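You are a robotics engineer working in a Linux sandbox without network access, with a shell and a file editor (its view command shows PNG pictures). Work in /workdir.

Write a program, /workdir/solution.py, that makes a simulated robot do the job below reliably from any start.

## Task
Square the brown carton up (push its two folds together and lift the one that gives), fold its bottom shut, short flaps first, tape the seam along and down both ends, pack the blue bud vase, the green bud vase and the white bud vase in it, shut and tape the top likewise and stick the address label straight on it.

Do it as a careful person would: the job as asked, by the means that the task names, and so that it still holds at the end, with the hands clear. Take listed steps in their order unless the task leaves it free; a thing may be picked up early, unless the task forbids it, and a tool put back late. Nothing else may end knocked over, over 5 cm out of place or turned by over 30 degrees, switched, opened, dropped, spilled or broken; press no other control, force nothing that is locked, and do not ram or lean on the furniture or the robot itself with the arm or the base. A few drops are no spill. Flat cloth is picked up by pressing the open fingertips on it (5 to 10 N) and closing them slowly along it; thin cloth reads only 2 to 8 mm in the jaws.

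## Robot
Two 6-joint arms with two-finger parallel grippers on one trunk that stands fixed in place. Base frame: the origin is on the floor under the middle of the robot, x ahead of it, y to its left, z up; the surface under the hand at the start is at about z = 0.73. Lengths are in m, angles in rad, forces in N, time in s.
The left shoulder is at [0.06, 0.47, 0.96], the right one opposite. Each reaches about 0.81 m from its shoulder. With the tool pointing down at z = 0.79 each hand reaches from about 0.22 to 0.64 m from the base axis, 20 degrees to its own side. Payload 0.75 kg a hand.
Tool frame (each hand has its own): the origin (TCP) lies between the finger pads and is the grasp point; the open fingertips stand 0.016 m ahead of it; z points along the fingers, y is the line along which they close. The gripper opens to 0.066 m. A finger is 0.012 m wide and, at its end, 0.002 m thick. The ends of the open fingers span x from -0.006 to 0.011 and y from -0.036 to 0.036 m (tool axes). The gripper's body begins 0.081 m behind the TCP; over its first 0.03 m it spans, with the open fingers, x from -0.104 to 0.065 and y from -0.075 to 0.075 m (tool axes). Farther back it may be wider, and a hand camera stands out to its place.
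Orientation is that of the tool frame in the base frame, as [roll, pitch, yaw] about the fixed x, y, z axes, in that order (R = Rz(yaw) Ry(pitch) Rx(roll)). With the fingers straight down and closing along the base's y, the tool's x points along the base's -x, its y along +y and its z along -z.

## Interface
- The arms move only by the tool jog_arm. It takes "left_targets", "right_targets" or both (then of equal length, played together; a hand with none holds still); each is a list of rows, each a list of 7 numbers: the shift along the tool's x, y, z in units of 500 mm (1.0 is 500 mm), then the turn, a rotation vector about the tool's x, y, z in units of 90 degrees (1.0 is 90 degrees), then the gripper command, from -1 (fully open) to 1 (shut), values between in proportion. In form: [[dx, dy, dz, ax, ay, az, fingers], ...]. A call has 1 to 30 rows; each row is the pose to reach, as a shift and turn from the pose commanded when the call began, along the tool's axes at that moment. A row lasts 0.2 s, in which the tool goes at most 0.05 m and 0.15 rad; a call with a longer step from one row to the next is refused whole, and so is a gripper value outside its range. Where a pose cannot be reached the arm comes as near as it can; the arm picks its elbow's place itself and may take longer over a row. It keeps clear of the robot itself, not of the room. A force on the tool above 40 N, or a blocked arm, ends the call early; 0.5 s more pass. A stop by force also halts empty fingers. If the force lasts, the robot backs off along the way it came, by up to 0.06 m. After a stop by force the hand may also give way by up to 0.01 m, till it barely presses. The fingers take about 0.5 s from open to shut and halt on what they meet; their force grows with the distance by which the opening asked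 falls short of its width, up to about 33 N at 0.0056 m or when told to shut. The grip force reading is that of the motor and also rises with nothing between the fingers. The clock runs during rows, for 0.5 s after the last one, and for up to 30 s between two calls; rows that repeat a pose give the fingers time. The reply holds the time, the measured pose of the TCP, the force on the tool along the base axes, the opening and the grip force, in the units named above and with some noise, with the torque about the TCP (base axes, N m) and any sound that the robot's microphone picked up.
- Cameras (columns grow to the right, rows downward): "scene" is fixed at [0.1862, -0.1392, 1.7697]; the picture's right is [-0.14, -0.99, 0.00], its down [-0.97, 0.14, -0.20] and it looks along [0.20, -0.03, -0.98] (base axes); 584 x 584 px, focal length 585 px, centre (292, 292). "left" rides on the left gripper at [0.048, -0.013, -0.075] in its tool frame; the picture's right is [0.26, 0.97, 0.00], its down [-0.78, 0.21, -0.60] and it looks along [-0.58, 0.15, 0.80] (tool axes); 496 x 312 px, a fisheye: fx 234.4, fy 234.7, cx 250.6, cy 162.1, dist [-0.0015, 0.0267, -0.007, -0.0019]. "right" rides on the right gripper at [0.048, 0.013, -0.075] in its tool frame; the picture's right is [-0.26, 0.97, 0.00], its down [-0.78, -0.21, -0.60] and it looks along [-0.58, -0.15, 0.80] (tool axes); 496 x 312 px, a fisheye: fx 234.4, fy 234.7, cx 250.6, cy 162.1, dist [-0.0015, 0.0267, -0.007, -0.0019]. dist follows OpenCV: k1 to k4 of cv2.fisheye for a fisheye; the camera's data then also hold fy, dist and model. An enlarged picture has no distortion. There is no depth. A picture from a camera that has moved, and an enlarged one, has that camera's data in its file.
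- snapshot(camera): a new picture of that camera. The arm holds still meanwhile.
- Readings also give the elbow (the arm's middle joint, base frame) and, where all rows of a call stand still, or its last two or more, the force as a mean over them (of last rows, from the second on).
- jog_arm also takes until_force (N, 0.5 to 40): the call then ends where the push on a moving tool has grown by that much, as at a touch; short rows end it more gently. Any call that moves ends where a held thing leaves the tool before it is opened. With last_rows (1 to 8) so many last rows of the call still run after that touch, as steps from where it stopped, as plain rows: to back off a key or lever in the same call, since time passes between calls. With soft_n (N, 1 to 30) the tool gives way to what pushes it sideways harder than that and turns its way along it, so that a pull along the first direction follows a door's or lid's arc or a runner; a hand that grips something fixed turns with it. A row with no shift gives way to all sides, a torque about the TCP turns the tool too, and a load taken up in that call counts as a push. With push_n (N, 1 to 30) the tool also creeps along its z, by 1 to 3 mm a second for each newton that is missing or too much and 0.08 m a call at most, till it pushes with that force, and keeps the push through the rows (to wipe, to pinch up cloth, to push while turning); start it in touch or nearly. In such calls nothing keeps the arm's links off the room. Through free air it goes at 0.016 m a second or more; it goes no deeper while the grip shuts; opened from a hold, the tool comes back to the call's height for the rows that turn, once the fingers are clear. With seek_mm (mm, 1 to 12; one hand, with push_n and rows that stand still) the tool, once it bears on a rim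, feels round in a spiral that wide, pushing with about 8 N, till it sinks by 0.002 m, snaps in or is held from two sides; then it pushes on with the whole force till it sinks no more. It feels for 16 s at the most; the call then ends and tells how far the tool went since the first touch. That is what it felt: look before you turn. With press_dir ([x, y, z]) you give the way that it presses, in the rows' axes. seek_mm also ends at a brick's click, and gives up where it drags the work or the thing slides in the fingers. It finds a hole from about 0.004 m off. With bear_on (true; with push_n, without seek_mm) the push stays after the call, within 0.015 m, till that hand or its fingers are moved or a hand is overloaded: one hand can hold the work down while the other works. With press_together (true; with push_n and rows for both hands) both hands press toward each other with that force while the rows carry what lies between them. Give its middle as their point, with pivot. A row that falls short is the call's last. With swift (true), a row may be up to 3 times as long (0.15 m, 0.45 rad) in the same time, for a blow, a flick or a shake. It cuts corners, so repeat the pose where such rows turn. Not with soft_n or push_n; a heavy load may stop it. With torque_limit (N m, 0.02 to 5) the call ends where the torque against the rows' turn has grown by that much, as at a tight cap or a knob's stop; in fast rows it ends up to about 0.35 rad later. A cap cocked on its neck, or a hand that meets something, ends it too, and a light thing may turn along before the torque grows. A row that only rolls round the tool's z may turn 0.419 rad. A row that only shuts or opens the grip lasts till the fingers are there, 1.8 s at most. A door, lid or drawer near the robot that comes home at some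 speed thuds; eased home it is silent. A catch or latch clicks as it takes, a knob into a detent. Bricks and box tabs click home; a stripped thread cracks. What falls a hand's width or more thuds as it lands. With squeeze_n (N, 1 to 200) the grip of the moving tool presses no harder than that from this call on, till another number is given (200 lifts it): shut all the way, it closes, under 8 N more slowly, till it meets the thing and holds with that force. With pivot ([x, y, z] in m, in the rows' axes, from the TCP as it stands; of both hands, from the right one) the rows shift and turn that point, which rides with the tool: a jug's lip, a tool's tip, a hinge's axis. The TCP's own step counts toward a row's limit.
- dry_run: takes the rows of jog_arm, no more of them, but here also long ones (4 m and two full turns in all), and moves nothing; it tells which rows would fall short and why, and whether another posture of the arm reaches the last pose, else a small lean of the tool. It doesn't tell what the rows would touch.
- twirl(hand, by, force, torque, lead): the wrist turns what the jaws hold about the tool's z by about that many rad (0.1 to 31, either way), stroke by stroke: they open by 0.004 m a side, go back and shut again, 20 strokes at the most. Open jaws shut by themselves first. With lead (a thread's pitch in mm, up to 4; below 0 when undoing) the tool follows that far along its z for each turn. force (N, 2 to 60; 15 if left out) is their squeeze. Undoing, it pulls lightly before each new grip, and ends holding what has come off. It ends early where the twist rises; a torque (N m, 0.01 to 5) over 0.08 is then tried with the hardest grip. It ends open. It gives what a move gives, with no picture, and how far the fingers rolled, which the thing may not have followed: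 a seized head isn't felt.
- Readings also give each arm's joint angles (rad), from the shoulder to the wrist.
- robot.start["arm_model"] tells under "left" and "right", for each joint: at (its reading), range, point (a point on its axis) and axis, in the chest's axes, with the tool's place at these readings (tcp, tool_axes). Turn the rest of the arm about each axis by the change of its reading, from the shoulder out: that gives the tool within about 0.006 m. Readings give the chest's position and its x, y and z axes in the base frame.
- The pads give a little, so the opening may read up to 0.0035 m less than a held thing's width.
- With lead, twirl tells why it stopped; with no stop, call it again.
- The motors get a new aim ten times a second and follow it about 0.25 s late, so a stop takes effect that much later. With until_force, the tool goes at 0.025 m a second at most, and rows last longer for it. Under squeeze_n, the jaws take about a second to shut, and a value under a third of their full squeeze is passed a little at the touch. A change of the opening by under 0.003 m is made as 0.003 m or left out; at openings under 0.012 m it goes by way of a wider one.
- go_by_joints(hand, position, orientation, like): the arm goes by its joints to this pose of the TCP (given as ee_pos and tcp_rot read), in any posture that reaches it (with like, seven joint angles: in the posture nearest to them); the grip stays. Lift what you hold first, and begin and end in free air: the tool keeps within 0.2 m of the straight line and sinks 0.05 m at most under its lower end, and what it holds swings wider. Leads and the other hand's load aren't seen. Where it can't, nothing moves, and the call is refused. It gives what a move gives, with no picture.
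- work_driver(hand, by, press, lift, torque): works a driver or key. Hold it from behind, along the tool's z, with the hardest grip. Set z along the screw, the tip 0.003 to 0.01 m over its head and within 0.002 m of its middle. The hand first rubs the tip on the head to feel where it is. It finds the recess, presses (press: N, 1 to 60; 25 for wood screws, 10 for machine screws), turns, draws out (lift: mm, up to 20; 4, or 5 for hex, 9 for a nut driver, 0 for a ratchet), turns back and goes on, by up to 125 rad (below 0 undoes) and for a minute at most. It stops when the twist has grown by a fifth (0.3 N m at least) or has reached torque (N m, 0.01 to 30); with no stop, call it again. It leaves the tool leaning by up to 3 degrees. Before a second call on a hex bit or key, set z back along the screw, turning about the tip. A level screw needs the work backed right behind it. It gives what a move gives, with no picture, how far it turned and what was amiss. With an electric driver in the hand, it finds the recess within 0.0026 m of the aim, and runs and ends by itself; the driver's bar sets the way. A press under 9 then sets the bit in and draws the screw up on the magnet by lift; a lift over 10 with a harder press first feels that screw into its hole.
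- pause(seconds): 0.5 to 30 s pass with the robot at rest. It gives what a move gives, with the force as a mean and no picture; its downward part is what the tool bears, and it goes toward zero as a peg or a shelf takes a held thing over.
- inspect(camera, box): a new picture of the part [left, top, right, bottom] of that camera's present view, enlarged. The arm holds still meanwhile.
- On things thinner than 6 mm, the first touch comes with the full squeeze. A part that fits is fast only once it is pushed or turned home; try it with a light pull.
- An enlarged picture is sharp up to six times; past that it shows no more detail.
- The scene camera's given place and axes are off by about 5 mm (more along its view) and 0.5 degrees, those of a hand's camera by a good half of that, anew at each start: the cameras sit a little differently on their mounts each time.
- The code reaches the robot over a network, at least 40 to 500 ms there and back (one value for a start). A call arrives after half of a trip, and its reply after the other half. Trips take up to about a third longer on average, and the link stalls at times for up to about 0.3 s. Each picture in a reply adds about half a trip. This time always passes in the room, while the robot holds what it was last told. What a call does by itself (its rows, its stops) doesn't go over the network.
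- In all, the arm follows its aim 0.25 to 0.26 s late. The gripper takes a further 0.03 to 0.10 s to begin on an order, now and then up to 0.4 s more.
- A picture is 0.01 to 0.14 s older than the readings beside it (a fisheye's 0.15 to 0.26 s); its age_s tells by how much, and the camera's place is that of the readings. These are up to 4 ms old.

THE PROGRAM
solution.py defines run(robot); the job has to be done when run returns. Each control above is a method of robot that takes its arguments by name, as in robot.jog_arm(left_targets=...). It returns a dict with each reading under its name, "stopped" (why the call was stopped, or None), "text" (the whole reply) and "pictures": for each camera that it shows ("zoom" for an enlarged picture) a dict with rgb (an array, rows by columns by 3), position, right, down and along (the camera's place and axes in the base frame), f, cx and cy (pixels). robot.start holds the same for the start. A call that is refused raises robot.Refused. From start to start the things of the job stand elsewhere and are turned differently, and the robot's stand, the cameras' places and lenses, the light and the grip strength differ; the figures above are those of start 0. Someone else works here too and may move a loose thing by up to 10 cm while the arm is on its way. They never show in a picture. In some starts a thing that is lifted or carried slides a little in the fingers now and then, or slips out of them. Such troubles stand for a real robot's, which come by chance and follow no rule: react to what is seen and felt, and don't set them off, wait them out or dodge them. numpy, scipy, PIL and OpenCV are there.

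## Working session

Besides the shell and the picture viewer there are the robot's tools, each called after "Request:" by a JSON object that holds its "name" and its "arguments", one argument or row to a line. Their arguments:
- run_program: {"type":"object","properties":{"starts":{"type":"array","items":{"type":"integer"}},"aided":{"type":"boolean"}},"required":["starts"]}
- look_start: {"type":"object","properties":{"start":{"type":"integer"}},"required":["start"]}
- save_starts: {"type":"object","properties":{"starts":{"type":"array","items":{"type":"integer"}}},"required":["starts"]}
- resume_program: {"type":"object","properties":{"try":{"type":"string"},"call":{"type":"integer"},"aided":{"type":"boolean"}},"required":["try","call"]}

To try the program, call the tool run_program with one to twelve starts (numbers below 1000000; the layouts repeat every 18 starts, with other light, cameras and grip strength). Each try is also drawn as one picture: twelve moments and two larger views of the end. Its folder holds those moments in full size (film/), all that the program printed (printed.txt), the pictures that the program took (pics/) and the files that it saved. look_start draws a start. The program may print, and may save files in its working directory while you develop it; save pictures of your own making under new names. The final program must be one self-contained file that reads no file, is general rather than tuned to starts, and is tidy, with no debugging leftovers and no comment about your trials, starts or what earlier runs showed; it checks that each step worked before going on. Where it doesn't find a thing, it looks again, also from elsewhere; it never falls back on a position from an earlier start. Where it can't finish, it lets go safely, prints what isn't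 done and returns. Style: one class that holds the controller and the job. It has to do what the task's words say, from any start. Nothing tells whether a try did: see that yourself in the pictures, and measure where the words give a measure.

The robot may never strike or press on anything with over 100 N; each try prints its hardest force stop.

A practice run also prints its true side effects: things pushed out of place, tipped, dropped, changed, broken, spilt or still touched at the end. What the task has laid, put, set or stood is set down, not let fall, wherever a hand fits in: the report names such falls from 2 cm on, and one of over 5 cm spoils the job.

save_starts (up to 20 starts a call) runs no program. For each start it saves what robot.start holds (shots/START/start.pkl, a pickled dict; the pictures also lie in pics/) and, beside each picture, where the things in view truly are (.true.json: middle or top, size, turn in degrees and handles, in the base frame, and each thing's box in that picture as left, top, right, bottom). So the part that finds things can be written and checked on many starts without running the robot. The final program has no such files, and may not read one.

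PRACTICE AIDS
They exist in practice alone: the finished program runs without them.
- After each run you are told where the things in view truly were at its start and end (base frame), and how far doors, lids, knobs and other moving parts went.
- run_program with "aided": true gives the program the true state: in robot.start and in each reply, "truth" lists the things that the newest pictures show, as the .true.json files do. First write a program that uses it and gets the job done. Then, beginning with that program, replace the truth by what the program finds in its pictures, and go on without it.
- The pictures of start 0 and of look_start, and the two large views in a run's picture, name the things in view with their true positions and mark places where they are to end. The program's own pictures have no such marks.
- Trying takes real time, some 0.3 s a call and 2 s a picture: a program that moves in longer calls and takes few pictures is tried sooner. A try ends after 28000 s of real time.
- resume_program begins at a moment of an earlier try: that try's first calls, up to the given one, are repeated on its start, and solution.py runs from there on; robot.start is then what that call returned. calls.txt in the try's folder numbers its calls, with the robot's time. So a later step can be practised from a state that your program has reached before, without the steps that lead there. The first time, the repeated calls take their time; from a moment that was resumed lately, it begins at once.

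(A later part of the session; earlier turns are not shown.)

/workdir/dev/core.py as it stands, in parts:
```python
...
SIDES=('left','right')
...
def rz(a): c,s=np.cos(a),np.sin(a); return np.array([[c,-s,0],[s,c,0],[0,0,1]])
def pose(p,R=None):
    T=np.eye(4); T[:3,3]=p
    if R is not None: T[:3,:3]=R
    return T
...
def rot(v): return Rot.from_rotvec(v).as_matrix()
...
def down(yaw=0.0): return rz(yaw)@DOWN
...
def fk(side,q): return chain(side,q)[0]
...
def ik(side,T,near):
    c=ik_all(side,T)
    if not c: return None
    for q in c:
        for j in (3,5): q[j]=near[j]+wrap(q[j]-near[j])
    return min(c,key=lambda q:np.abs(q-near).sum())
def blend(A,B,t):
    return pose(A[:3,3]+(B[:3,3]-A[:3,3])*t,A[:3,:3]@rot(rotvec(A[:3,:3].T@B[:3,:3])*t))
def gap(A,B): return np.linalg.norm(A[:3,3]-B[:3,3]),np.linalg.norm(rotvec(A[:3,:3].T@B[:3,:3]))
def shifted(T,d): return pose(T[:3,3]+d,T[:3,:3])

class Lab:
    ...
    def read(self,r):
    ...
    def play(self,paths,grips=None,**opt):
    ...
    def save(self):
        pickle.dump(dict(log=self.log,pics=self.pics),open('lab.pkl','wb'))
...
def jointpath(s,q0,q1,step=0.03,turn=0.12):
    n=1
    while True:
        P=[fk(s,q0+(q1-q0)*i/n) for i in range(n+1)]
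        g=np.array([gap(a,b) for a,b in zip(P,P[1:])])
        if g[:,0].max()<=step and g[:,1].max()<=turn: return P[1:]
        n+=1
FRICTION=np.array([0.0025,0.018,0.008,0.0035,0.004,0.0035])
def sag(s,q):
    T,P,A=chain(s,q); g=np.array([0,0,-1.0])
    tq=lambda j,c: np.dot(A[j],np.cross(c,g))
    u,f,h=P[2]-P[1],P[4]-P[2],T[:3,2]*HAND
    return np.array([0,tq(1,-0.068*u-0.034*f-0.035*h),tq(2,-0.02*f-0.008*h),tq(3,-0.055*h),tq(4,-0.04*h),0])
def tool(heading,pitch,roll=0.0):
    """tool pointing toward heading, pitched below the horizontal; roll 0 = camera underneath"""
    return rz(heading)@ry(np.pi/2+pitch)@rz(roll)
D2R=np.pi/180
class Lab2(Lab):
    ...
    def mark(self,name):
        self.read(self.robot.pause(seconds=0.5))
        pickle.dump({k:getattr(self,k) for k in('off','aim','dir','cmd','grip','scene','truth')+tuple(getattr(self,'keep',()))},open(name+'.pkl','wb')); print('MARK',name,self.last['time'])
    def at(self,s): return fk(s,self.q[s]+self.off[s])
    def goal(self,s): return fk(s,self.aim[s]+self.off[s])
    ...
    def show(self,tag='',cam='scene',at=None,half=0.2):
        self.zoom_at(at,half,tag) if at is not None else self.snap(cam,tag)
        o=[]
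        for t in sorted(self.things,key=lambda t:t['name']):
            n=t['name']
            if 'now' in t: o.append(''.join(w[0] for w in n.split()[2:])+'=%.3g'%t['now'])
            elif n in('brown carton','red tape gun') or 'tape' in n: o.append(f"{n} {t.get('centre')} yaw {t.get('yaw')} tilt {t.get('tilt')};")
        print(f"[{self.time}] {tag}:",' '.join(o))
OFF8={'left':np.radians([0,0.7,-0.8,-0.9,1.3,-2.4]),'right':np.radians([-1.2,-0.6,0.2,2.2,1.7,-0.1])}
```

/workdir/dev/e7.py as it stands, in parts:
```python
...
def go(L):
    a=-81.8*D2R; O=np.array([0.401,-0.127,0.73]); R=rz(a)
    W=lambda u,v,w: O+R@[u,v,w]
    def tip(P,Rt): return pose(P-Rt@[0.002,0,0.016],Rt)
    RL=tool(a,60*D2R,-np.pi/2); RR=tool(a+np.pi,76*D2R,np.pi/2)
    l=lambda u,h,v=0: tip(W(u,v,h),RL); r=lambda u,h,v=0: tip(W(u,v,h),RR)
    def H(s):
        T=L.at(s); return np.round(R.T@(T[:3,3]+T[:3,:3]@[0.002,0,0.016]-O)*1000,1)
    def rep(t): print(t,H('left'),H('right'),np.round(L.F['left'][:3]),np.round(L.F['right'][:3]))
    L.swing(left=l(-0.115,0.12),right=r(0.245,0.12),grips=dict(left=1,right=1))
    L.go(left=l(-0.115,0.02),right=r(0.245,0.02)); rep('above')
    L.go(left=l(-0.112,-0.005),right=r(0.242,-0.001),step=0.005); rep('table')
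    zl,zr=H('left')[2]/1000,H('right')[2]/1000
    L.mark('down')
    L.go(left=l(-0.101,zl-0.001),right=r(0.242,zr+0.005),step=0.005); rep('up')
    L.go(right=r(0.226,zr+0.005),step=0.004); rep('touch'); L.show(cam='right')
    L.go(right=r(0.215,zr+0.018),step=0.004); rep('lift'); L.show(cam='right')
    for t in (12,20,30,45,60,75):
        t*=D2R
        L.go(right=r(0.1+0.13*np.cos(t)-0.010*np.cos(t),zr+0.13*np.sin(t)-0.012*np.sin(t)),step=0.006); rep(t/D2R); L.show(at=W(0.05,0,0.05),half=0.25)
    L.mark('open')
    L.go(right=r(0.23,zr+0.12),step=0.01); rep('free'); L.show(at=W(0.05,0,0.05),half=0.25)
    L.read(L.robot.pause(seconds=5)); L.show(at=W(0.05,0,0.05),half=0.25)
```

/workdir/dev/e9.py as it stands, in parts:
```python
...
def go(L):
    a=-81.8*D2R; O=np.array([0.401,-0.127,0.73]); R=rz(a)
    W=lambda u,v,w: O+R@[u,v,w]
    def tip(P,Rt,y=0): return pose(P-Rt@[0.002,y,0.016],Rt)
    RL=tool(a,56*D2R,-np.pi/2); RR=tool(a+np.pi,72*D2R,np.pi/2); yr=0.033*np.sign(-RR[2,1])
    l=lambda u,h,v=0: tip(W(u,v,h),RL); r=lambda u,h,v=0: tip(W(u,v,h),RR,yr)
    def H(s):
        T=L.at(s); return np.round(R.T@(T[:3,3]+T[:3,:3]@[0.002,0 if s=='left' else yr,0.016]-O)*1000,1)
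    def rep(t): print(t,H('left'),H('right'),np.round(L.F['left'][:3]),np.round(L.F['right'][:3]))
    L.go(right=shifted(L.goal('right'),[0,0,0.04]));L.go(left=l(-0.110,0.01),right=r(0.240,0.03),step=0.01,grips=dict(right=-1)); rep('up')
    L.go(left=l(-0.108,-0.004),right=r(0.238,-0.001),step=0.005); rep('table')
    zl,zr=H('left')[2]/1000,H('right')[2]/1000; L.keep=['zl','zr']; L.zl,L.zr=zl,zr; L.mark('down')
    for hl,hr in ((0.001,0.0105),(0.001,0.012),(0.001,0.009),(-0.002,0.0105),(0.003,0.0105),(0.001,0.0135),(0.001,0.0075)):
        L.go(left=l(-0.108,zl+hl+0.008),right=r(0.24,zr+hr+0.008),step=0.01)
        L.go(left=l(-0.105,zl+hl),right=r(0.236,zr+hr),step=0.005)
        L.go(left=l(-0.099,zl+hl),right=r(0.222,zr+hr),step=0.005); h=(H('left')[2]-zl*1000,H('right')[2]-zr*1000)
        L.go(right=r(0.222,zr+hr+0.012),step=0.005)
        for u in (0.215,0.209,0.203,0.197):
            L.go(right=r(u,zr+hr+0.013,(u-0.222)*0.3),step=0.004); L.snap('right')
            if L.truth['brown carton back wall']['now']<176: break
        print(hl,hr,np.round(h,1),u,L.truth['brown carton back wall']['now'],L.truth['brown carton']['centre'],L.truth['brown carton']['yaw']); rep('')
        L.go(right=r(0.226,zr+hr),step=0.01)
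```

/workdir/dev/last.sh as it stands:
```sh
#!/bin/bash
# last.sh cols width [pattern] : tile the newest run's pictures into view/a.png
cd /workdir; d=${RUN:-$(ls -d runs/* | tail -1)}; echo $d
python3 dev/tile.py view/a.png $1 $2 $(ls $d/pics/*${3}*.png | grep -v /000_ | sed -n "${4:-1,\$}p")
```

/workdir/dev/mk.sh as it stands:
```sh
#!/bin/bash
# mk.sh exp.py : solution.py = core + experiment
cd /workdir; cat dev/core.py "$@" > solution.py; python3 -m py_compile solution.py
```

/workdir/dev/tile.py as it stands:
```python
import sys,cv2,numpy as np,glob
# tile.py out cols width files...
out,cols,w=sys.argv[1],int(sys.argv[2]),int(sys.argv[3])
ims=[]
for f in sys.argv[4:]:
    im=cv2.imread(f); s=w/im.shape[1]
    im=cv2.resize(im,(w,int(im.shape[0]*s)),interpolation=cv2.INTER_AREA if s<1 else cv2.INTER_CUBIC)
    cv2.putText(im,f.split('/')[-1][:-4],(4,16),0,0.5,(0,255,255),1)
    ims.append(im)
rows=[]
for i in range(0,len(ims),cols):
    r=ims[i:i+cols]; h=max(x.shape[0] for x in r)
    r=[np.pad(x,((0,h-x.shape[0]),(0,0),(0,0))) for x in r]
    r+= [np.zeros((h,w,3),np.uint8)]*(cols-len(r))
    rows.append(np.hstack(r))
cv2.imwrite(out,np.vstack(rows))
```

Request:
{"name": "resume_program", "arguments": {
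  "try": "017_start8",
  "call": 8,
  "aided": true
}}

```text
start 8: the program ran to its end; ended at 27 s after 11 calls; force stops 0; side effects: parcel right is still touched; parcel left is still touched; picture: runs/022_start8/film.png
truly, at the start (base frame, m): brown carton middle [0.401, -0.127, 0.732], turned -82.0 degrees; bud vase middle [0.348, 0.215, 0.777], turned 75.0 degrees; brown carton inside top [0.359, -0.133, 0.798], turned -82.0 degrees; bud vase middle [0.331, 0.12, 0.777], turned 75.0 degrees; bud vase middle [0.42, 0.15, 0.777], turned 75.0 degrees; address label middle [0.538, 0.106, 0.805], turned -89.0 degrees; brown carton left wall middle [0.396, -0.092, 0.738], turned to 2.0 degrees (shut 90.0, open 0.0); brown carton front bottom flap middle [0.321, -0.138, 0.732], turned to 0.0 degrees (shut 90.0, open 0.0); brown carton left bottom flap middle [0.319, -0.103, 0.738], turned to 0.0 degrees (shut 90.0, open 0.0); brown carton back wall middle [0.42, -0.255, 0.74], turned to 178.0 degrees (shut 90.0, open 0.0); brown carton back bottom flap middle [0.339, -0.267, 0.74], turned to 0.0 degrees (shut 90.0, open 0.0); brown carton left top flap middle [0.473, -0.081, 0.738], turned to 0.0 degrees (shut 90.0, open 0.0); brown carton front top flap middle [0.482, -0.115, 0.732], turned to 0.0 degrees (shut 90.0, open 0.0); vase board middle [0.377, 0.157, 0.736], turned -105.0 degrees; brown carton back top flap middle [0.5, -0.244, 0.74], turned to 0.0 degrees (shut 90.0, open 0.0); label feeder middle [0.57, 0.106, 0.767], turned -89.0 degrees
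truly, at the end (base frame, m): brown carton middle [0.401, -0.124, 0.735], turned -82.0 degrees; bud vase middle [0.348, 0.215, 0.777], turned 75.0 degrees; brown carton inside top [0.36, -0.128, 0.802], turned -82.0 degrees; bud vase middle [0.331, 0.12, 0.777], turned 75.0 degrees; bud vase middle [0.42, 0.15, 0.777], turned 75.0 degrees; address label middle [0.538, 0.106, 0.805], turned -89.0 degrees; brown carton left wall middle [0.397, -0.089, 0.74], turned to 2.0 degrees (shut 90.0, open 0.0); brown carton back wall middle [0.419, -0.252, 0.748], turned to 178.0 degrees (shut 90.0, open 0.0); brown carton left top flap middle [0.473, -0.078, 0.74], turned to 0.0 degrees (shut 90.0, open 0.0); brown carton back top flap middle [0.5, -0.241, 0.748], turned to 0.0 degrees (shut 90.0, open 0.0); brown carton back bottom flap middle [0.339, -0.264, 0.748], turned to 0.0 degrees (shut 90.0, open 0.0); brown carton left bottom flap middle [0.32, -0.1, 0.74], turned to 0.0 degrees (shut 90.0, open 0.0); brown carton front top flap middle [0.482, -0.113, 0.735], turned to 0.0 degrees (shut 90.0, open 0.0); brown carton front bottom flap middle [0.321, -0.135, 0.735], turned to 0.0 degrees (shut 90.0, open 0.0); vase board middle [0.377, 0.157, 0.736], turned -105.0 degrees; red tape gun middle [0.424, -0.506, 0.759], turned 9.0 degrees
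truly, parts that move: brown carton left wall turns from 90 (shut) to 0 (open) degrees: 2 at the start, 2 to 2 on the way, 2 at the end; brown carton front bottom flap turns from 90 (shut) to 0 (open) degrees: 0 at the start, 0 to 0 on the way, 0 at the end; brown carton left bottom flap turns from 90 (shut) to 0 (open) degrees: 0 at the start, 0 to 0 on the way, 0 at the end; brown carton back wall turns from 90 (shut) to 0 (open) degrees: 178 at the start, 178 to 178 on the way, 178 at the end; brown carton back bottom flap turns from 90 (shut) to 0 (open) degrees: 0 at the start, 0 to 0 on the way, 0 at the end; brown carton left top flap turns from 90 (shut) to 0 (open) degrees: 0 at the start, 0 to 0 on the way, 0 at the end; brown carton front top flap turns from 90 (shut) to 0 (open) degrees: 0 at the start, 0 to 0 on the way, 0 at the end; brown carton back top flap turns from 90 (shut) to 0 (open) degrees: 0 at the start, 0 to 0 on the way, 0 at the end
table [-106.4   -1.2    0.6] [239.3  -3.3   2.8] [-11.  13.  10.] [-8. -6. 23.]
MARK down 20.6
touch [-102.3    3.6    1.5] [231.8  -1.2   8.4] [-12.  19.   8.] [-10. -13.   6.]
push [-106.9   10.8    0.1] [227.2  -4.1  19.6] [-9. 24. 12.] [ 17. -16.  -8.]
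[26.7] : brown carton [0.401, -0.124, 0.735] yaw -82.0 tilt 2; bbf=0 btf=0 bw=178 fbf=0 ftf=0 lbf=0 ltf=0 lw=2 red tape gun [0.424, -0.506, 0.759] yaw 9.0 tilt 0;
```

```bash
cd /workdir && cat >> dev/core.py <<'EOF'
class Lab3(Lab2):
    """Lab2 with leads learnt per joint and direction on free moves"""
    keep=['lead','mem']
    def __init__(self,robot,off=None,state=None):
        self.lead={s:np.array([-FRICTION,FRICTION]) for s in SIDES}; self.mem={}
        super().__init__(robot,off,state)
    def drive(self,qs,grips=None,free=False,**opt):
        n=max(len(p) for p in qs.values()); P={}; run={}
        for s,p in qs.items():
            P[s]=[]; run[s]=np.zeros(6)
            for q in list(p)+[p[-1]]*(n-len(p)):
                d=q-self.aim[s]; run[s]=np.where(d*run[s]<0,d,run[s]+d)
                self.dir[s]=np.clip(self.dir[s]+d/0.002,-1,1); self.aim[s]=q; w=(self.dir[s]+1)/2
                P[s].append(fk(s,q+sag(s,q)+self.lead[s][0]*(1-w)+self.lead[s][1]*w))
        rows={s:[] for s in P}
        for i in range(n):
            prev={s:P[s][i-1] if i else self.cmd[s] for s in P}
            g=np.array([gap(prev[s],P[s][i]) for s in P]).max(0); k=int(max(g[0]/0.048,g[1]/0.145))+1
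            for s in P: rows[s]+=[blend(prev[s],P[s][i],(j+1)/k) for j in range(k)]
        r=self.play(rows,grips,**opt)
        if free and not r['stopped']:
            for s in qs:
                e=np.clip(self.aim[s]-self.q[s],-0.01,0.01)
                self.lead[s][0]+=e*(run[s]<-0.005); self.lead[s][1]+=e*(run[s]>0.005)
        extra=[l for l in r['text'].split('\n') if not l.startswith(('left_','right_','time','chest','left joints','right joints','stops so far'))]
        if extra: print('   >>',extra)
        return r
    def air(self,**k): return self.go(opt=dict(free=True),**k)
    def swing(self,grips=None,near={},**goals):
        qs={}
        for s,T in goals.items():
            q=ik(s,T,near.get(s,np.array([0.5,0,1.5,0,1.2,0])))-self.off[s]; n=len(jointpath(s,self.aim[s],q,0.04,0.13)); qs[s]=[self.aim[s]+(q-self.aim[s])*(i+1)/n for i in range(n)]
        return self.drive(qs,grips)
    def box(self):
        """true pose of the carton's front wall from the truth's hinges"""
        return self.truth['brown carton']
EOF
cat > dev/e12.py <<'EOF'
def run(robot):
    L=Lab3(robot,OFF8)
    try: go(L)
    finally: L.save()
def go(L):
    a=-81.8*D2R; O=np.array([0.401,-0.127,0.73]); R=rz(a)
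    W=lambda u,v,w: O+R@[u,v,w]
    def tip(P,Rt,y=0): return pose(P-Rt@[0.002,y,0.016],Rt)
    RL=tool(a,60*D2R,0); RR=tool(a+np.pi,72*D2R,np.pi/2); yr=0.033*np.sign(-RR[2,1])
    l=lambda u,h,v=0: tip(W(u,v,h),RL); r=lambda u,h,v=0: tip(W(u,v,h),RR,yr)
    def H(s):
        T=L.at(s); return np.round(R.T@(T[:3,3]+T[:3,:3]@[0.002,0 if s=='left' else yr,0.016]-O)*1000,1)
    def rep(t): print(t,H('left'),H('right'),np.round(L.F['left'][:3]),np.round(L.F['right'][:3]))
    L.swing(left=l(-0.112,0.12),right=r(0.242,0.12),grips=dict(left=1,right=-1))
    for h in(0.04,0.015): L.air(left=l(-0.112,h),right=r(0.242,h),step=0.015); rep(h)
    L.go(left=l(-0.112,-0.003),right=r(0.242,0.0),step=0.005); rep('table')
    zl,zr=H('left')[2]/1000,H('right')[2]/1000
    L.air(left=l(-0.115,0.03),right=r(0.26,0.03),step=0.01); rep('up')
    hl,hr=0.001,0.0085
    L.air(left=l(-0.113,0.015),right=r(0.25,0.02),step=0.005); rep('15 20')
    L.air(left=l(-0.109,zl+hl+0.002),right=r(0.24,zr+hr+0.002),step=0.004); rep((zl+hl+0.002,zr+hr+0.002))
    L.go(left=l(-0.101,zl+hl),right=r(0.226,zr+hr),step=0.004); rep('touch')
    L.go(right=r(0.222,zr+hr+0.012),step=0.005)
    L.go(right=r(0.205,zr+hr+0.013,-0.005),step=0.004); rep('push'); L.show(cam='right')
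    if L.truth['brown carton back wall']['now']>176: return
    def arc(t):
        d=np.interp(t,[8,20,45,70,90],[0.023,0.014,0.009,0.006,0.005]); t*=D2R
        return r(0.0985+(0.13-d)*np.cos(t),zr+0.0035+(0.13-d)*np.sin(t),-0.003*np.cos(t))
    t0=8
    for t in (45,70,90,105,120,135):
        L.go(right=[arc(x) for x in np.linspace(t0,t,6)[1:]],step=0.01); t0=t; rep(t); L.show(at=W(0.05,0,0.05),half=0.25)
        if t==90: L.go(left=[l(-0.12,0.03),l(-0.25,0.14)],step=0.02); L.mem=dict(zr=zr); L.mark('t90')
    L.go(right=[arc(x) for x in np.linspace(t0,90,6)[1:]]+[shifted(arc(90),[0,0,0.04])],step=0.01); rep('free'); L.show(at=W(0.05,0,0.05),half=0.25)
    L.read(L.robot.pause(seconds=5)); L.show(at=W(0.05,0,0.05),half=0.25)
    L.mark('square')
EOF
dev/mk.sh dev/e12.py
```

```text
(no output)
```

Request:
{"name": "run_program", "arguments": {
  "starts": [8],
  "aided": true
}}

```text
start 8: the program ran to its end; ended at 16 s after 11 calls; force stops 0; side effects: parcel right is still touched; parcel back is still touched; parcel left is still touched; picture: runs/023_start8/film.png
truly, at the start (base frame, m): brown carton middle [0.401, -0.127, 0.732], turned -82.0 degrees; bud vase middle [0.348, 0.215, 0.777], turned 75.0 degrees; brown carton inside top [0.359, -0.133, 0.798], turned -82.0 degrees; bud vase middle [0.331, 0.12, 0.777], turned 75.0 degrees; bud vase middle [0.42, 0.15, 0.777], turned 75.0 degrees; address label middle [0.538, 0.106, 0.805], turned -89.0 degrees; brown carton left wall middle [0.396, -0.092, 0.738], turned to 2.0 degrees (shut 90.0, open 0.0); brown carton front bottom flap middle [0.321, -0.138, 0.732], turned to 0.0 degrees (shut 90.0, open 0.0); brown carton left bottom flap middle [0.319, -0.103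, 0.738], turned to 0.0 degrees (shut 90.0, open 0.0); brown carton back wall middle [0.42, -0.255, 0.74], turned to 178.0 degrees (shut 90.0, open 0.0); brown carton back bottom flap middle [0.339, -0.267, 0.74], turned to 0.0 degrees (shut 90.0, open 0.0); brown carton left top flap middle [0.473, -0.081, 0.738], turned to 0.0 degrees (shut 90.0, open 0.0); brown carton front top flap middle [0.482, -0.115, 0.732], turned to 0.0 degrees (shut 90.0, open 0.0); vase board middle [0.377, 0.157, 0.736], turned -105.0 degrees; brown carton back top flap middle [0.5, -0.244, 0.74], turned to 0.0 degrees (shut 90.0, open 0.0); label feeder middle [0.57, 0.106, 0.767], turned -89.0 degrees
truly, at the end (base frame, m): brown carton middle [0.402, -0.126, 0.736], turned -82.0 degrees; bud vase middle [0.348, 0.215, 0.777], turned 75.0 degrees; brown carton inside top [0.36, -0.129, 0.802], turned -82.0 degrees; bud vase middle [0.331, 0.12, 0.777], turned 75.0 degrees; bud vase middle [0.42, 0.15, 0.777], turned 75.0 degrees; address label middle [0.538, 0.106, 0.805], turned -89.0 degrees; brown carton left wall middle [0.397, -0.091, 0.74], turned to 2.0 degrees (shut 90.0, open 0.0); brown carton back wall middle [0.421, -0.254, 0.749], turned to 178.0 degrees (shut 90.0, open 0.0); brown carton left top flap middle [0.474, -0.08, 0.74], turned to 0.0 degrees (shut 90.0, open 0.0); brown carton left bottom flap middle [0.321, -0.102, 0.74], turned to 0.0 degrees (shut 90.0, open 0.0); brown carton back top flap middle [0.501, -0.242, 0.749], turned to 0.0 degrees (shut 90.0, open 0.0); brown carton back bottom flap middle [0.34, -0.265, 0.749], turned to 0.0 degrees (shut 90.0, open 0.0); brown carton front top flap middle [0.483, -0.114, 0.736], turned to 0.0 degrees (shut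 90.0, open 0.0); brown carton front bottom flap middle [0.322, -0.137, 0.736], turned to 0.0 degrees (shut 90.0, open 0.0); red tape gun middle [0.424, -0.506, 0.759], turned 9.0 degrees; vase board middle [0.377, 0.157, 0.736], turned -105.0 degrees
truly, parts that move: brown carton left wall turns from 90 (shut) to 0 (open) degrees: 2 at the start, 2 to 2 on the way, 2 at the end; brown carton front bottom flap turns from 90 (shut) to 0 (open) degrees: 0 at the start, 0 to 0 on the way, 0 at the end; brown carton left bottom flap turns from 90 (shut) to 0 (open) degrees: 0 at the start, 0 to 0 on the way, 0 at the end; brown carton back wall turns from 90 (shut) to 0 (open) degrees: 178 at the start, 178 to 178 on the way, 178 at the end; brown carton back bottom flap turns from 90 (shut) to 0 (open) degrees: 0 at the start, 0 to 0 on the way, 0 at the end; brown carton left top flap turns from 90 (shut) to 0 (open) degrees: 0 at the start, 0 to 0 on the way, 0 at the end; brown carton front top flap turns from 90 (shut) to 0 (open) degrees: 0 at the start, 0 to 0 on the way, 0 at the end; brown carton back top flap turns from 90 (shut) to 0 (open) degrees: 0 at the start, 0 to 0 on the way, 0 at the end
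0.04 [-111.6   -1.8   40.2] [244.2  -1.5  39.7] [ 2. -3.  5.] [3. 0. 5.]
0.015 [-113.6   -0.6   14.1] [242.8  -3.6  12.8] [-9. 10.  6.] [-6. -0.  5.]
table [-111.    -0.6    1.2] [243.7  -0.9   2.9] [-11.  14.  11.] [-8. -4. 15.]
up [-114.6   -0.7   26.5] [259.5  -2.5  26.2] [ 10. -13.  -9.] [ 3.  1. -8.]
15 20 [-113.    -1.3   14.9] [250.1   0.5  19.2] [-7.  9.  6.] [-2. -1.  5.]
(np.float64(0.0042), np.float64(0.0134)) [-108.5   -0.2    4.5] [240.5   0.4  13.7] [-8. 11.  5.] [-2. -1.  5.]
touch [-101.5    1.1    2.9] [230.8   0.2  11. ] [-12.  16.   7.] [-11.  -8.   7.]
push [-103.     1.8    2.8] [227.9   0.1  24.1] [-11.  20.  12.] [ 16. -17.  -7.]
[15.6] : brown carton [0.402, -0.126, 0.736] yaw -82.0 tilt 2; bbf=0 btf=0 bw=178 fbf=0 ftf=0 lbf=0 ltf=0 lw=2 red tape gun [0.424, -0.506, 0.759] yaw 9.0 tilt 0;
```

```bash
cd /workdir
python3 - <<'EOF'
s=open('dev/e12.py').read()
s=s.replace("RL=tool(a,60*D2R,0)","RL=tool(a,56*D2R,-np.pi/2)").replace("l(-0.112,-0.003)","l(-0.112,-0.005)").replace("hl,hr=0.001,","hl,hr=0.0015,")
s=s.replace("(45,70,90,105,120,135)","(45,80,90,105,120,135)").replace("if t==90:","if t==80:").replace("[8,20,45,70,90],[0.023,0.014,0.009,0.006,0.005]","[8,20,45,70,90],[0.023,0.014,0.009,0.007,0.006]")
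open('dev/e12.py','w').write(s)
EOF
dev/mk.sh dev/e12.py
```

```text
(no output)
```

Request:
{"name": "run_program", "arguments": {
  "starts": [8],
  "aided": true
}}

```text
start 8: the program ran to its end; ended at 42 s after 30 calls; force stops 0; side effects: none; picture: runs/024_start8/film.png
truly, at the start (base frame, m): brown carton middle [0.401, -0.127, 0.732], turned -82.0 degrees; bud vase middle [0.348, 0.215, 0.777], turned 75.0 degrees; brown carton inside top [0.359, -0.133, 0.798], turned -82.0 degrees; bud vase middle [0.331, 0.12, 0.777], turned 75.0 degrees; bud vase middle [0.42, 0.15, 0.777], turned 75.0 degrees; address label middle [0.538, 0.106, 0.805], turned -89.0 degrees; brown carton left wall middle [0.396, -0.092, 0.738], turned to 2.0 degrees (shut 90.0, open 0.0); brown carton front bottom flap middle [0.321, -0.138, 0.732], turned to 0.0 degrees (shut 90.0, open 0.0); brown carton left bottom flap middle [0.319, -0.103, 0.738], turned to 0.0 degrees (shut 90.0, open 0.0); brown carton back wall middle [0.42, -0.255, 0.74], turned to 178.0 degrees (shut 90.0, open 0.0); brown carton back bottom flap middle [0.339, -0.267, 0.74], turned to 0.0 degrees (shut 90.0, open 0.0); brown carton left top flap middle [0.473, -0.081, 0.738], turned to 0.0 degrees (shut 90.0, open 0.0); brown carton front top flap middle [0.482, -0.115, 0.732], turned to 0.0 degrees (shut 90.0, open 0.0); vase board middle [0.377, 0.157, 0.736], turned -105.0 degrees; brown carton back top flap middle [0.5, -0.244, 0.74], turned to 0.0 degrees (shut 90.0, open 0.0); label feeder middle [0.57, 0.106, 0.767], turned -89.0 degrees
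truly, at the end (base frame, m): brown carton middle [0.404, -0.129, 0.732], turned -81.0 degrees; bud vase middle [0.348, 0.215, 0.777], turned 75.0 degrees; brown carton inside top [0.363, -0.136, 0.798], turned -81.0 degrees; bud vase middle [0.331, 0.12, 0.777], turned 75.0 degrees; bud vase middle [0.42, 0.15, 0.777], turned 75.0 degrees; address label middle [0.538, 0.106, 0.805], turned -89.0 degrees; brown carton back wall middle [0.408, -0.154, 0.863], turned to 101.2 degrees (shut 90.0, open 0.0); brown carton back top flap middle [0.488, -0.142, 0.863], turned to 0.0 degrees (shut 90.0, open 0.0); brown carton back bottom flap middle [0.328, -0.166, 0.863], turned to 0.0 degrees (shut 90.0, open 0.0); brown carton right wall middle [0.421, -0.243, 0.797], turned to 78.8 degrees (shut 90.0, open 0.0); vase board middle [0.377, 0.157, 0.736], turned -105.0 degrees; brown carton right top flap middle [0.498, -0.231, 0.797], turned to -0.0 degrees (shut 90.0, open 0.0); brown carton right bottom flap middle [0.345, -0.254, 0.797], turned to -0.0 degrees (shut 90.0, open 0.0); brown carton left wall middle [0.391, -0.041, 0.798], turned to 78.8 degrees (shut 90.0, open 0.0); brown carton left top flap middle [0.467, -0.03, 0.798], turned to 0.0 degrees (shut 90.0, open 0.0); brown carton left bottom flap middle [0.314, -0.053, 0.798], turned to 0.0 degrees (shut 90.0, open 0.0)
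truly, parts that move: brown carton left wall turns from 90 (shut) to 0 (open) degrees: 2 at the start, 2 to 135 on the way, 78.8 at the end; brown carton front bottom flap turns from 90 (shut) to 0 (open) degrees: 0 at the start, 0 to 0.1 on the way, 0.1 at the end; brown carton left bottom flap turns from 90 (shut) to 0 (open) degrees: 0 at the start, 0 to 0 on the way, 0 at the end; brown carton back wall turns from 90 (shut) to 0 (open) degrees: 178 at the start, 45 to 178 on the way, 101.2 at the end; brown carton back bottom flap turns from 90 (shut) to 0 (open) degrees: 0 at the start, 0 to 0 on the way, 0 at the end; brown carton left top flap turns from 90 (shut) to 0 (open) degrees: 0 at the start, 0 to 0 on the way, 0 at the end; brown carton front top flap turns from 90 (shut) to 0 (open) degrees: 0 at the start, 0 to 0.1 on the way, 0.1 at the end; brown carton back top flap turns from 90 (shut) to 0 (open) degrees: 0 at the start, 0 to 0 on the way, 0 at the end
0.04 [-112.1    0.1   40.9] [244.8  -1.7  39.6] [ 3. -3.  5.] [ 4. -0.  5.]
0.015 [-114.1    1.1   13.8] [242.4  -3.   13.5] [-8. 10.  7.] [-3. -1.  5.]
table [-110.7    1.3   -1.4] [242.7   1.6   3. ] [-8. 11. 10.] [-5. -3. 14.]
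up [-115.7   -1.1   25.4] [260.2  -2.7  25.5] [  9. -11.  -9.] [ 1.  2. -8.]
15 20 [-112.8    0.3   15.6] [248.8   2.1  20.1] [-8. 10.  7.] [ 2. -0.  5.]
(np.float64(0.0021000000000000003), np.float64(0.0135)) [-107.9    0.1    3.6] [240.3  -1.1  13.3] [-7. 10.  6.] [-2. -1.  6.]
touch [-100.1    1.5    0.7] [231.1  -0.6   9.4] [-9. 13.  8.] [-11.  -7.   6.]
push [-100.6    3.3    0.7] [227.3   1.6  26. ] [-6. 13. 10.] [ 16. -17.  -6.]
[15.0] : brown carton [0.403, -0.126, 0.732] yaw -82.0 tilt 0; bbf=0 btf=0 bw=171 fbf=0.1 ftf=0 lbf=0 ltf=0 lw=8.7 red tape gun [0.424, -0.506, 0.759] yaw 9.0 tilt 0;
45 [-101.9    3.9   -1.7] [194.6   0.1  94.2] [-7. 13.  7.] [-1. -9. -5.]
[17.7] : brown carton [0.403, -0.126, 0.732] yaw -82.0 tilt 0; bbf=0 btf=0 bw=137 fbf=0.1 ftf=0 lbf=0 ltf=0 lw=42.9 rbf=-0
80 [-102.     3.5   -1.8] [125.6   2.9 133.2] [-6. 12.  6.] [-14. -11.  10.]
[20.4] : brown carton [0.404, -0.127, 0.733] yaw -81.0 tilt 1; bbf=0 btf=0 bw=100 ftf=0.1 lbf=0 ltf=0 lw=79.7 rbf=-0 rtf=-0 rw=79.7
MARK t90 24.5
90 [-250.9   -0.3  141.4] [100.4   3.2 136.2] [ 6. -6. -6.] [-11.  -9.   7.]
[26.1] : brown carton [0.404, -0.126, 0.732] yaw -81.0 tilt 0; bbf=0 btf=0 bw=90.5 fbf=0.1 ftf=0.1 lw=89.5 rbf=-0 rtf=-0 rw=89.5
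105 [-251.5   -1.2  140.7] [ 66.    3.3 132.3] [ 6. -6. -7.] [-10.  -7.   8.]
[27.8] : brown carton [0.404, -0.126, 0.732] yaw -81.0 tilt 0; bbf=0 btf=0 bw=74.4 fbf=0.1 ftf=0.1 lw=106 rbf=-0 rtf=-0 rw=106
120 [-251.6   -0.7  141.6] [ 33.6   3.6 119. ] [ 6. -5. -4.] [-10.  -7.   7.]
[29.5] : brown carton [0.404, -0.126, 0.732] yaw -81.0 tilt 0; bbf=0 btf=0 bw=59.1 fbf=0.1 ftf=0.1 lw=121 rbf=-0 rtf=-0 rw=121
135 [-251.6   -0.7  141.6] [ 9.4  3.6 99.6] [ 5. -5. -5.] [-10.  -9.   8.]
[31.2] : brown carton [0.404, -0.128, 0.732] yaw -81.0 tilt 0; bbf=0 btf=0 bw=45 fbf=0.1 ftf=0.1 lw=135 rbf=-0 rtf=-0 rw=135
free [-251.5   -0.6  142.5] [ 99.5  -0.4 170.1] [ 5. -4. -5.] [-1. -0. -9.]
[34.9] : brown carton [0.404, -0.129, 0.732] yaw -81.0 tilt 0; bbf=0 btf=0 bw=101 ftf=0.1 lbf=0 ltf=0 lw=78.8 rbf=-0 rtf=-0
[40.6] : brown carton [0.404, -0.129, 0.732] yaw -81.0 tilt 0; bbf=0 btf=0 bw=101 ftf=0.1 lbf=0 ltf=0 lw=78.8 rbf=-0 rtf=-0
MARK square 41.8
```

```bash
cd /workdir
grep -n pause runs/024_start8/calls.txt; cat > dev/e13.py <<'EOF'
def run(robot):
    L=Lab3(robot,OFF8,'/workdir/runs/024_start8/t90.pkl')
    try: go(L)
    finally: L.save()
def go(L):
    a=-81.8*D2R; O=np.array([0.401,-0.127,0.73]); R=rz(a); zr=L.mem['zr']
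    W=lambda u,v,w: O+R@[u,v,w]
    def tip(P,Rt,y=0): return pose(P-Rt@[0.002,y,0.016],Rt)
    RR=tool(a+np.pi,72*D2R,np.pi/2); yr=0.033*np.sign(-RR[2,1])
    r=lambda u,h,v=0: tip(W(u,v,h),RR,yr)
    def arc(t):
        d=np.interp(t,[8,20,45,70,90,110,130],[0.023,0.014,0.009,0.007,0.006,0.005,0.002]); t*=D2R
        return r(0.0985+(0.13-d)*np.cos(t),zr+0.0035+(0.13-d)*np.sin(t),-0.003*np.cos(t))
    L.go(right=[arc(x) for x in np.linspace(80,140,12)[1:]],step=0.012); L.show(at=W(0.05,0,0.05),half=0.25)
    L.read(L.robot.pause(seconds=12))
    L.go(right=[arc(x) for x in np.linspace(140,90,10)[1:]]+[shifted(arc(90),[0,0,0.06])],step=0.012); L.show(at=W(0.05,0,0.05),half=0.25)
    L.mark('square')
    L.swing(right=pose([0.35,-0.5,1.0],down())); L.show(at=W(0.05,0,0.05),half=0.25)
    for t in L.things: print(t)
EOF
dev/mk.sh dev/e13.py
```

```text
17:17 24.5 s pause
28:28 40.6 s pause
30:30 41.8 s pause
```

Request:
{"name": "resume_program", "arguments": {
  "try": "024_start8",
  "call": 17,
  "aided": true
}}

```text
start 8: the program ran to its end; ended at 50 s after 8 calls; force stops 0; side effects: none; picture: runs/025_start8/film.png
truly, at the start (base frame, m): brown carton middle [0.401, -0.127, 0.732], turned -82.0 degrees; bud vase middle [0.348, 0.215, 0.777], turned 75.0 degrees; brown carton inside top [0.359, -0.133, 0.798], turned -82.0 degrees; bud vase middle [0.331, 0.12, 0.777], turned 75.0 degrees; bud vase middle [0.42, 0.15, 0.777], turned 75.0 degrees; address label middle [0.538, 0.106, 0.805], turned -89.0 degrees; brown carton left wall middle [0.396, -0.092, 0.738], turned to 2.0 degrees (shut 90.0, open 0.0); brown carton front bottom flap middle [0.321, -0.138, 0.732], turned to 0.0 degrees (shut 90.0, open 0.0); brown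 carton left bottom flap middle [0.319, -0.103, 0.738], turned to 0.0 degrees (shut 90.0, open 0.0); brown carton back wall middle [0.42, -0.255, 0.74], turned to 178.0 degrees (shut 90.0, open 0.0); brown carton back bottom flap middle [0.339, -0.267, 0.74], turned to 0.0 degrees (shut 90.0, open 0.0); brown carton left top flap middle [0.473, -0.081, 0.738], turned to 0.0 degrees (shut 90.0, open 0.0); brown carton front top flap middle [0.482, -0.115, 0.732], turned to 0.0 degrees (shut 90.0, open 0.0); vase board middle [0.377, 0.157, 0.736], turned -105.0 degrees; brown carton back top flap middle [0.5, -0.244, 0.74], turned to 0.0 degrees (shut 90.0, open 0.0); label feeder middle [0.57, 0.106, 0.767], turned -89.0 degrees
truly, at the end (base frame, m): brown carton middle [0.403, -0.122, 0.732], turned -82.0 degrees; bud vase middle [0.348, 0.215, 0.777], turned 75.0 degrees; brown carton inside top [0.362, -0.128, 0.798], turned -82.0 degrees; bud vase middle [0.331, 0.12, 0.777], turned 75.0 degrees; bud vase middle [0.42, 0.15, 0.777], turned 75.0 degrees; address label middle [0.538, 0.106, 0.805], turned -89.0 degrees; vase board middle [0.377, 0.157, 0.736], turned -105.0 degrees; brown carton left wall middle [0.389, -0.02, 0.799], turned to 90.7 degrees (shut 90.0, open 0.0); brown carton left bottom flap middle [0.312, -0.032, 0.799], turned to -0.0 degrees (shut 90.0, open 0.0); brown carton left top flap middle [0.465, -0.009, 0.799], turned to -0.0 degrees (shut 90.0, open 0.0); label feeder middle [0.57, 0.106, 0.767], turned -89.0 degrees; brown carton back wall middle [0.403, -0.12, 0.865], turned to 89.3 degrees (shut 90.0, open 0.0); red tape gun middle [0.424, -0.506, 0.759], turned 9.0 degrees; brown carton back bottom flap middle [0.323, -0.132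, 0.865], turned to 0.0 degrees (shut 90.0, open 0.0); brown carton back top flap middle [0.484, -0.109, 0.865], turned to 0.0 degrees (shut 90.0, open 0.0); brown carton front bottom flap middle [0.323, -0.134, 0.732], turned to 0.1 degrees (shut 90.0, open 0.0)
truly, parts that move: brown carton left wall turns from 90 (shut) to 0 (open) degrees: 2 at the start, 2 to 135 on the way, 90.7 at the end; brown carton front bottom flap turns from 90 (shut) to 0 (open) degrees: 0 at the start, 0 to 0.1 on the way, 0.1 at the end; brown carton left bottom flap turns from 90 (shut) to 0 (open) degrees: 0 at the start, 0 to 0 on the way, -0 at the end; brown carton back wall turns from 90 (shut) to 0 (open) degrees: 178 at the start, 45 to 178 on the way, 89.3 at the end; brown carton back bottom flap turns from 90 (shut) to 0 (open) degrees: 0 at the start, 0 to 0 on the way, 0 at the end; brown carton left top flap turns from 90 (shut) to 0 (open) degrees: 0 at the start, 0 to 0 on the way, -0 at the end; brown carton front top flap turns from 90 (shut) to 0 (open) degrees: 0 at the start, 0 to 0.1 on the way, 0.1 at the end; brown carton back top flap turns from 90 (shut) to 0 (open) degrees: 0 at the start, 0 to 0 on the way, 0 at the end
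812]}
{'name': 'brown carton inside', 'top': [0.362, -0.128, 0.798], 'size': [0.188, 0.118], 'yaw': -82.0}
{'name': 'bud vase', 'centre': [0.331, 0.12, 0.777], 'size': [0.053, 0.053, 0.07], 'yaw': 75.0, 'tilt': 0, 'foot_top_z': [0.742, 0.812]}
{'name': 'bud vase', 'centre': [0.42, 0.15, 0.777], 'size': [0.053, 0.053, 0.07], 'yaw': 75.0, 'tilt': 0, 'foot_top_z': [0.742, 0.812]}
{'name': 'address label', 'centre': [0.538, 0.106, 0.805], 'size': [0.06, 0.102, 0.0], 'yaw': -89.0, 'tilt': 0, 'foot_top_z': [0.804, 0.806]}
{'name': 'vase board', 'centre': [0.377, 0.157, 0.736], 'size': [0.19, 0.17, 0.012], 'yaw': -105.0, 'tilt': 0, 'foot_top_z': [0.73, 0.742]}
{'name': 'brown carton left wall', 'centre': [0.389, -0.02, 0.799], 'moves': 'turns', 'axis': [-0.99, -0.14, 0.0], 'pivot': [0.389, -0.021, 0.864], 'now': 90.7, 'shut_open': [90.0, 0.0]}
{'name': 'brown carton left bottom flap', 'centre': [0.312, -0.032, 0.799], 'handles': [[0.288, -0.035, 0.819]], 'moves': 'turns', 'axis': [0.0, 0.01, 1.0], 'pivot': [0.345, -0.027, 0.799], 'now': -0.0, 'shut_open': [90.0, 0.0]}
{'name': 'brown carton left top flap', 'centre': [0.465, -0.009, 0.799], 'handles': [[0.49, -0.006, 0.799]], 'moves': 'turns', 'axis': [0.0, -0.01, -1.0], 'pivot': [0.433, -0.014, 0.799], 'now': -0.0, 'shut_open': [90.0, 0.0]}
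{'name': 'label feeder', 'centre': [0.57, 0.106, 0.767], 'size': [0.12, 0.118, 0.075], 'yaw': -89.0, 'tilt': 0, 'foot_top_z': [0.73, 0.805]}
{'name': 'brown carton back wall', 'centre': [0.403, -0.12, 0.865], 'moves': 'turns', 'axis': [-0.99, -0.14, 0.0], 'pivot': [0.418, -0.219, 0.863], 'now': 89.3, 'shut_open': [90.0, 0.0]}
{'name': 'red tape gun', 'centre': [0.424, -0.506, 0.759], 'size': [0.307, 0.125, 0.058], 'yaw': 9.0, 'tilt': 0, 'foot_top_z': [0.73, 0.788], 'handles': [[0.335, -0.538, 0.759]]}
{'name': 'brown carton back bottom flap', 'centre': [0.323, -0.132, 0.865], 'handles': [[0.303, -0.168, 0.865]], 'moves': 'turns', 'axis': [0.14, -0.99, 0.0], 'pivot': [0.356, -0.127, 0.865], 'now': 0.0, 'shut_open': [90.0, 0.0]}
{'name': 'brown carton back top flap', 'centre': [0.484, -0.109, 0.865], 'handles': [[0.508, -0.105, 0.865]], 'moves': 'turns', 'axis': [-0.14, 0.99, 0.0], 'pivot': [0.451, -0.114, 0.865], 'now': 0.0, 'shut_open': [90.0, 0.0]}
{'name': 'brown carton front bottom flap', 'centre': [0.323, -0.134, 0.732], 'handles': [[0.294, -0.105, 0.732]], 'moves': 'turns', 'axis': [-0.14, 0.99, 0.0], 'pivot': [0.356, -0.129, 0.732], 'now': 0.1, 'shut_open': [90.0, 0.0]}
```

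```bash
cd /workdir && head -3 runs/025_start8/printed.txt; dev/last.sh 3 450 zoom; grep -n pause runs/025_start8/calls.txt
```

```text
[28.3] : brown carton [0.406, -0.121, 0.732] yaw -81.0 tilt 0; bbf=0 btf=0 bw=45 fbf=0.1 ftf=0.1 lw=135 rbf=-0 rtf=-0 rw=135
[46.2] : brown carton [0.403, -0.122, 0.732] yaw -82.0 tilt 0; bbf=0 btf=0 bw=89.3 lbf=-0 ltf=-0 lw=90.7 rbf=0 rtf=0 rw=90.7
MARK square 47.4
runs/025_start8
17:17 24.5 s pause
20:20 41.0 s pause
23:23 47.4 s pause
```

View /workdir/view/a.png

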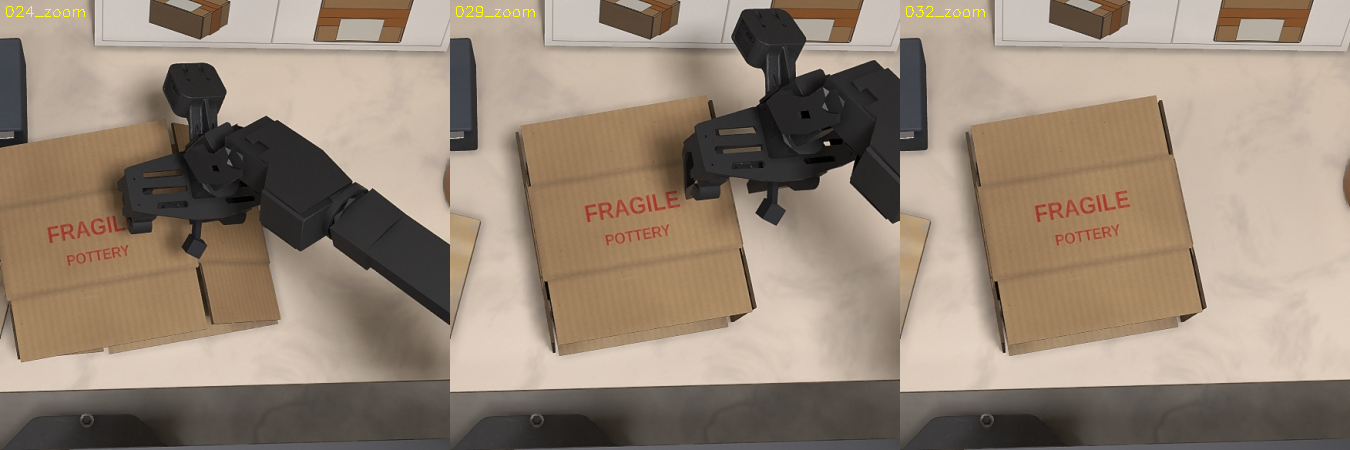

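```bash
cd /workdir
cat >> dev/core.py <<'EOF'
def true_box(things):
    """box frame: x long axis (toward the right wall), z toward the top flaps"""
    A,B=[],[]
    side={'left':(-0.10175,0,0.0445),'right':(0.10175,0,0.0445),'front':(0,0.06675,0.048),'back':(0,-0.06675,0.048)}
    for t in things:
        w=t['name'].split()
        if w[:2]!=['brown','carton'] or w[-1]=='inside': continue
        x,y,h=side['front' if len(w)==2 else w[2]]
        if w[-1]=='flap': A.append([x,y,h if w[3]=='top' else -h]); B.append(t['pivot'])
        else: A.append([x,y,0]); B.append(t['centre'])
    A,B=np.array(A),np.array(B); R=Rot.align_vectors(B-B.mean(0),A-A.mean(0))[0].as_matrix()
    return pose(B.mean(0)-R@A.mean(0),R)
def tipped(P,R,y=0): return pose(np.asarray(P)-R@[0.003,y,0.016],R)
def tip_of(T,y=0): return T[:3,3]+T[:3,:3]@[0.003,y,0.016]
def see(L,tag='',at=(0.4,-0.15,0.82),half=0.22):
    L.show(tag,at=at,half=half); B=true_box(L.things)
    print('    box',np.round(B[:3,3],3),'x',np.round(B[:3,0],2),'z',np.round(B[:3,2],2)); return B
def rep(L,tag=''):
    print(' ',tag,*[f"{s[0]} {np.round(tip_of(L.at(s)),3)} e{np.round((L.at(s)[:3,3]-L.goal(s)[:3,3])*1000).astype(int)} F{np.round(L.F[s][:3]).astype(int)}" for s in SIDES])
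EOF
cat > dev/e14.py <<'EOF'
def run(robot):
    L=Lab3(robot,OFF8,'/workdir/runs/025_start8/square.pkl')
    try: go(L)
    finally: L.save()
def go(L):
    B=see(L); C=B[:3,3].copy(); u=B[:3,0]; a=np.arctan2(u[1],u[0]); Z=np.array([0,0,1.0]); u=rz(a)[:,0]
    RL=tool(a,50*D2R,0)
    def RR(t): return rot(u*-t*np.pi/2*SG)@tool(a+np.pi,30*D2R*(1-t),0)
    SG=1
    if (rot(-u*np.pi/2)@B[:3,2])[2]>0: SG=-1
    l=lambda g,h=0: tipped(C-u*(0.1035+g)+Z*h,RL)
    r=lambda g,h=0,t=0: tipped(C+u*(0.1035+g)+Z*h,RR(t))
    L.go(right=shifted(L.goal('right'),u*0.06+Z*0.03))
    L.swing(left=l(0.04,0.1),right=r(0.04,0.12),grips=dict(left=1,right=-1),near=dict(right=np.array([0,0,2,1.2,1.2,-1])))
    L.air(left=l(0.03),right=r(0.03)); L.air(left=l(0.008),right=r(0.008),step=0.008); rep(L)
    L.go(left=l(-0.010),right=r(-0.010),step=0.005); rep(L,'press'); see(L)
    ts=np.linspace(0,1,13)[1:]; h=lambda t: 0.065+0.015*np.sin(t*np.pi)
    L.go(left=l(-0.010,0.065),right=r(-0.010,0.065),step=0.01); rep(L,'lift'); see(L)
    L.go(left=[l(-0.010,h(t)) for t in ts],right=[r(-0.010,h(t),t) for t in ts],turn=0.2); rep(L,'turned'); see(L)
    L.go(left=l(-0.010,0.044),right=r(-0.010,0.044,1),step=0.005); rep(L,'down'); see(L)
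    L.go(left=l(0.03,0.044),right=r(0.03,0.044,1),step=0.008); see(L)
    L.go(left=l(0.04,0.15),right=r(0.05,0.18,1)); L.mark('stood')
EOF
dev/mk.sh dev/e14.py
```

```text
(no output)
```

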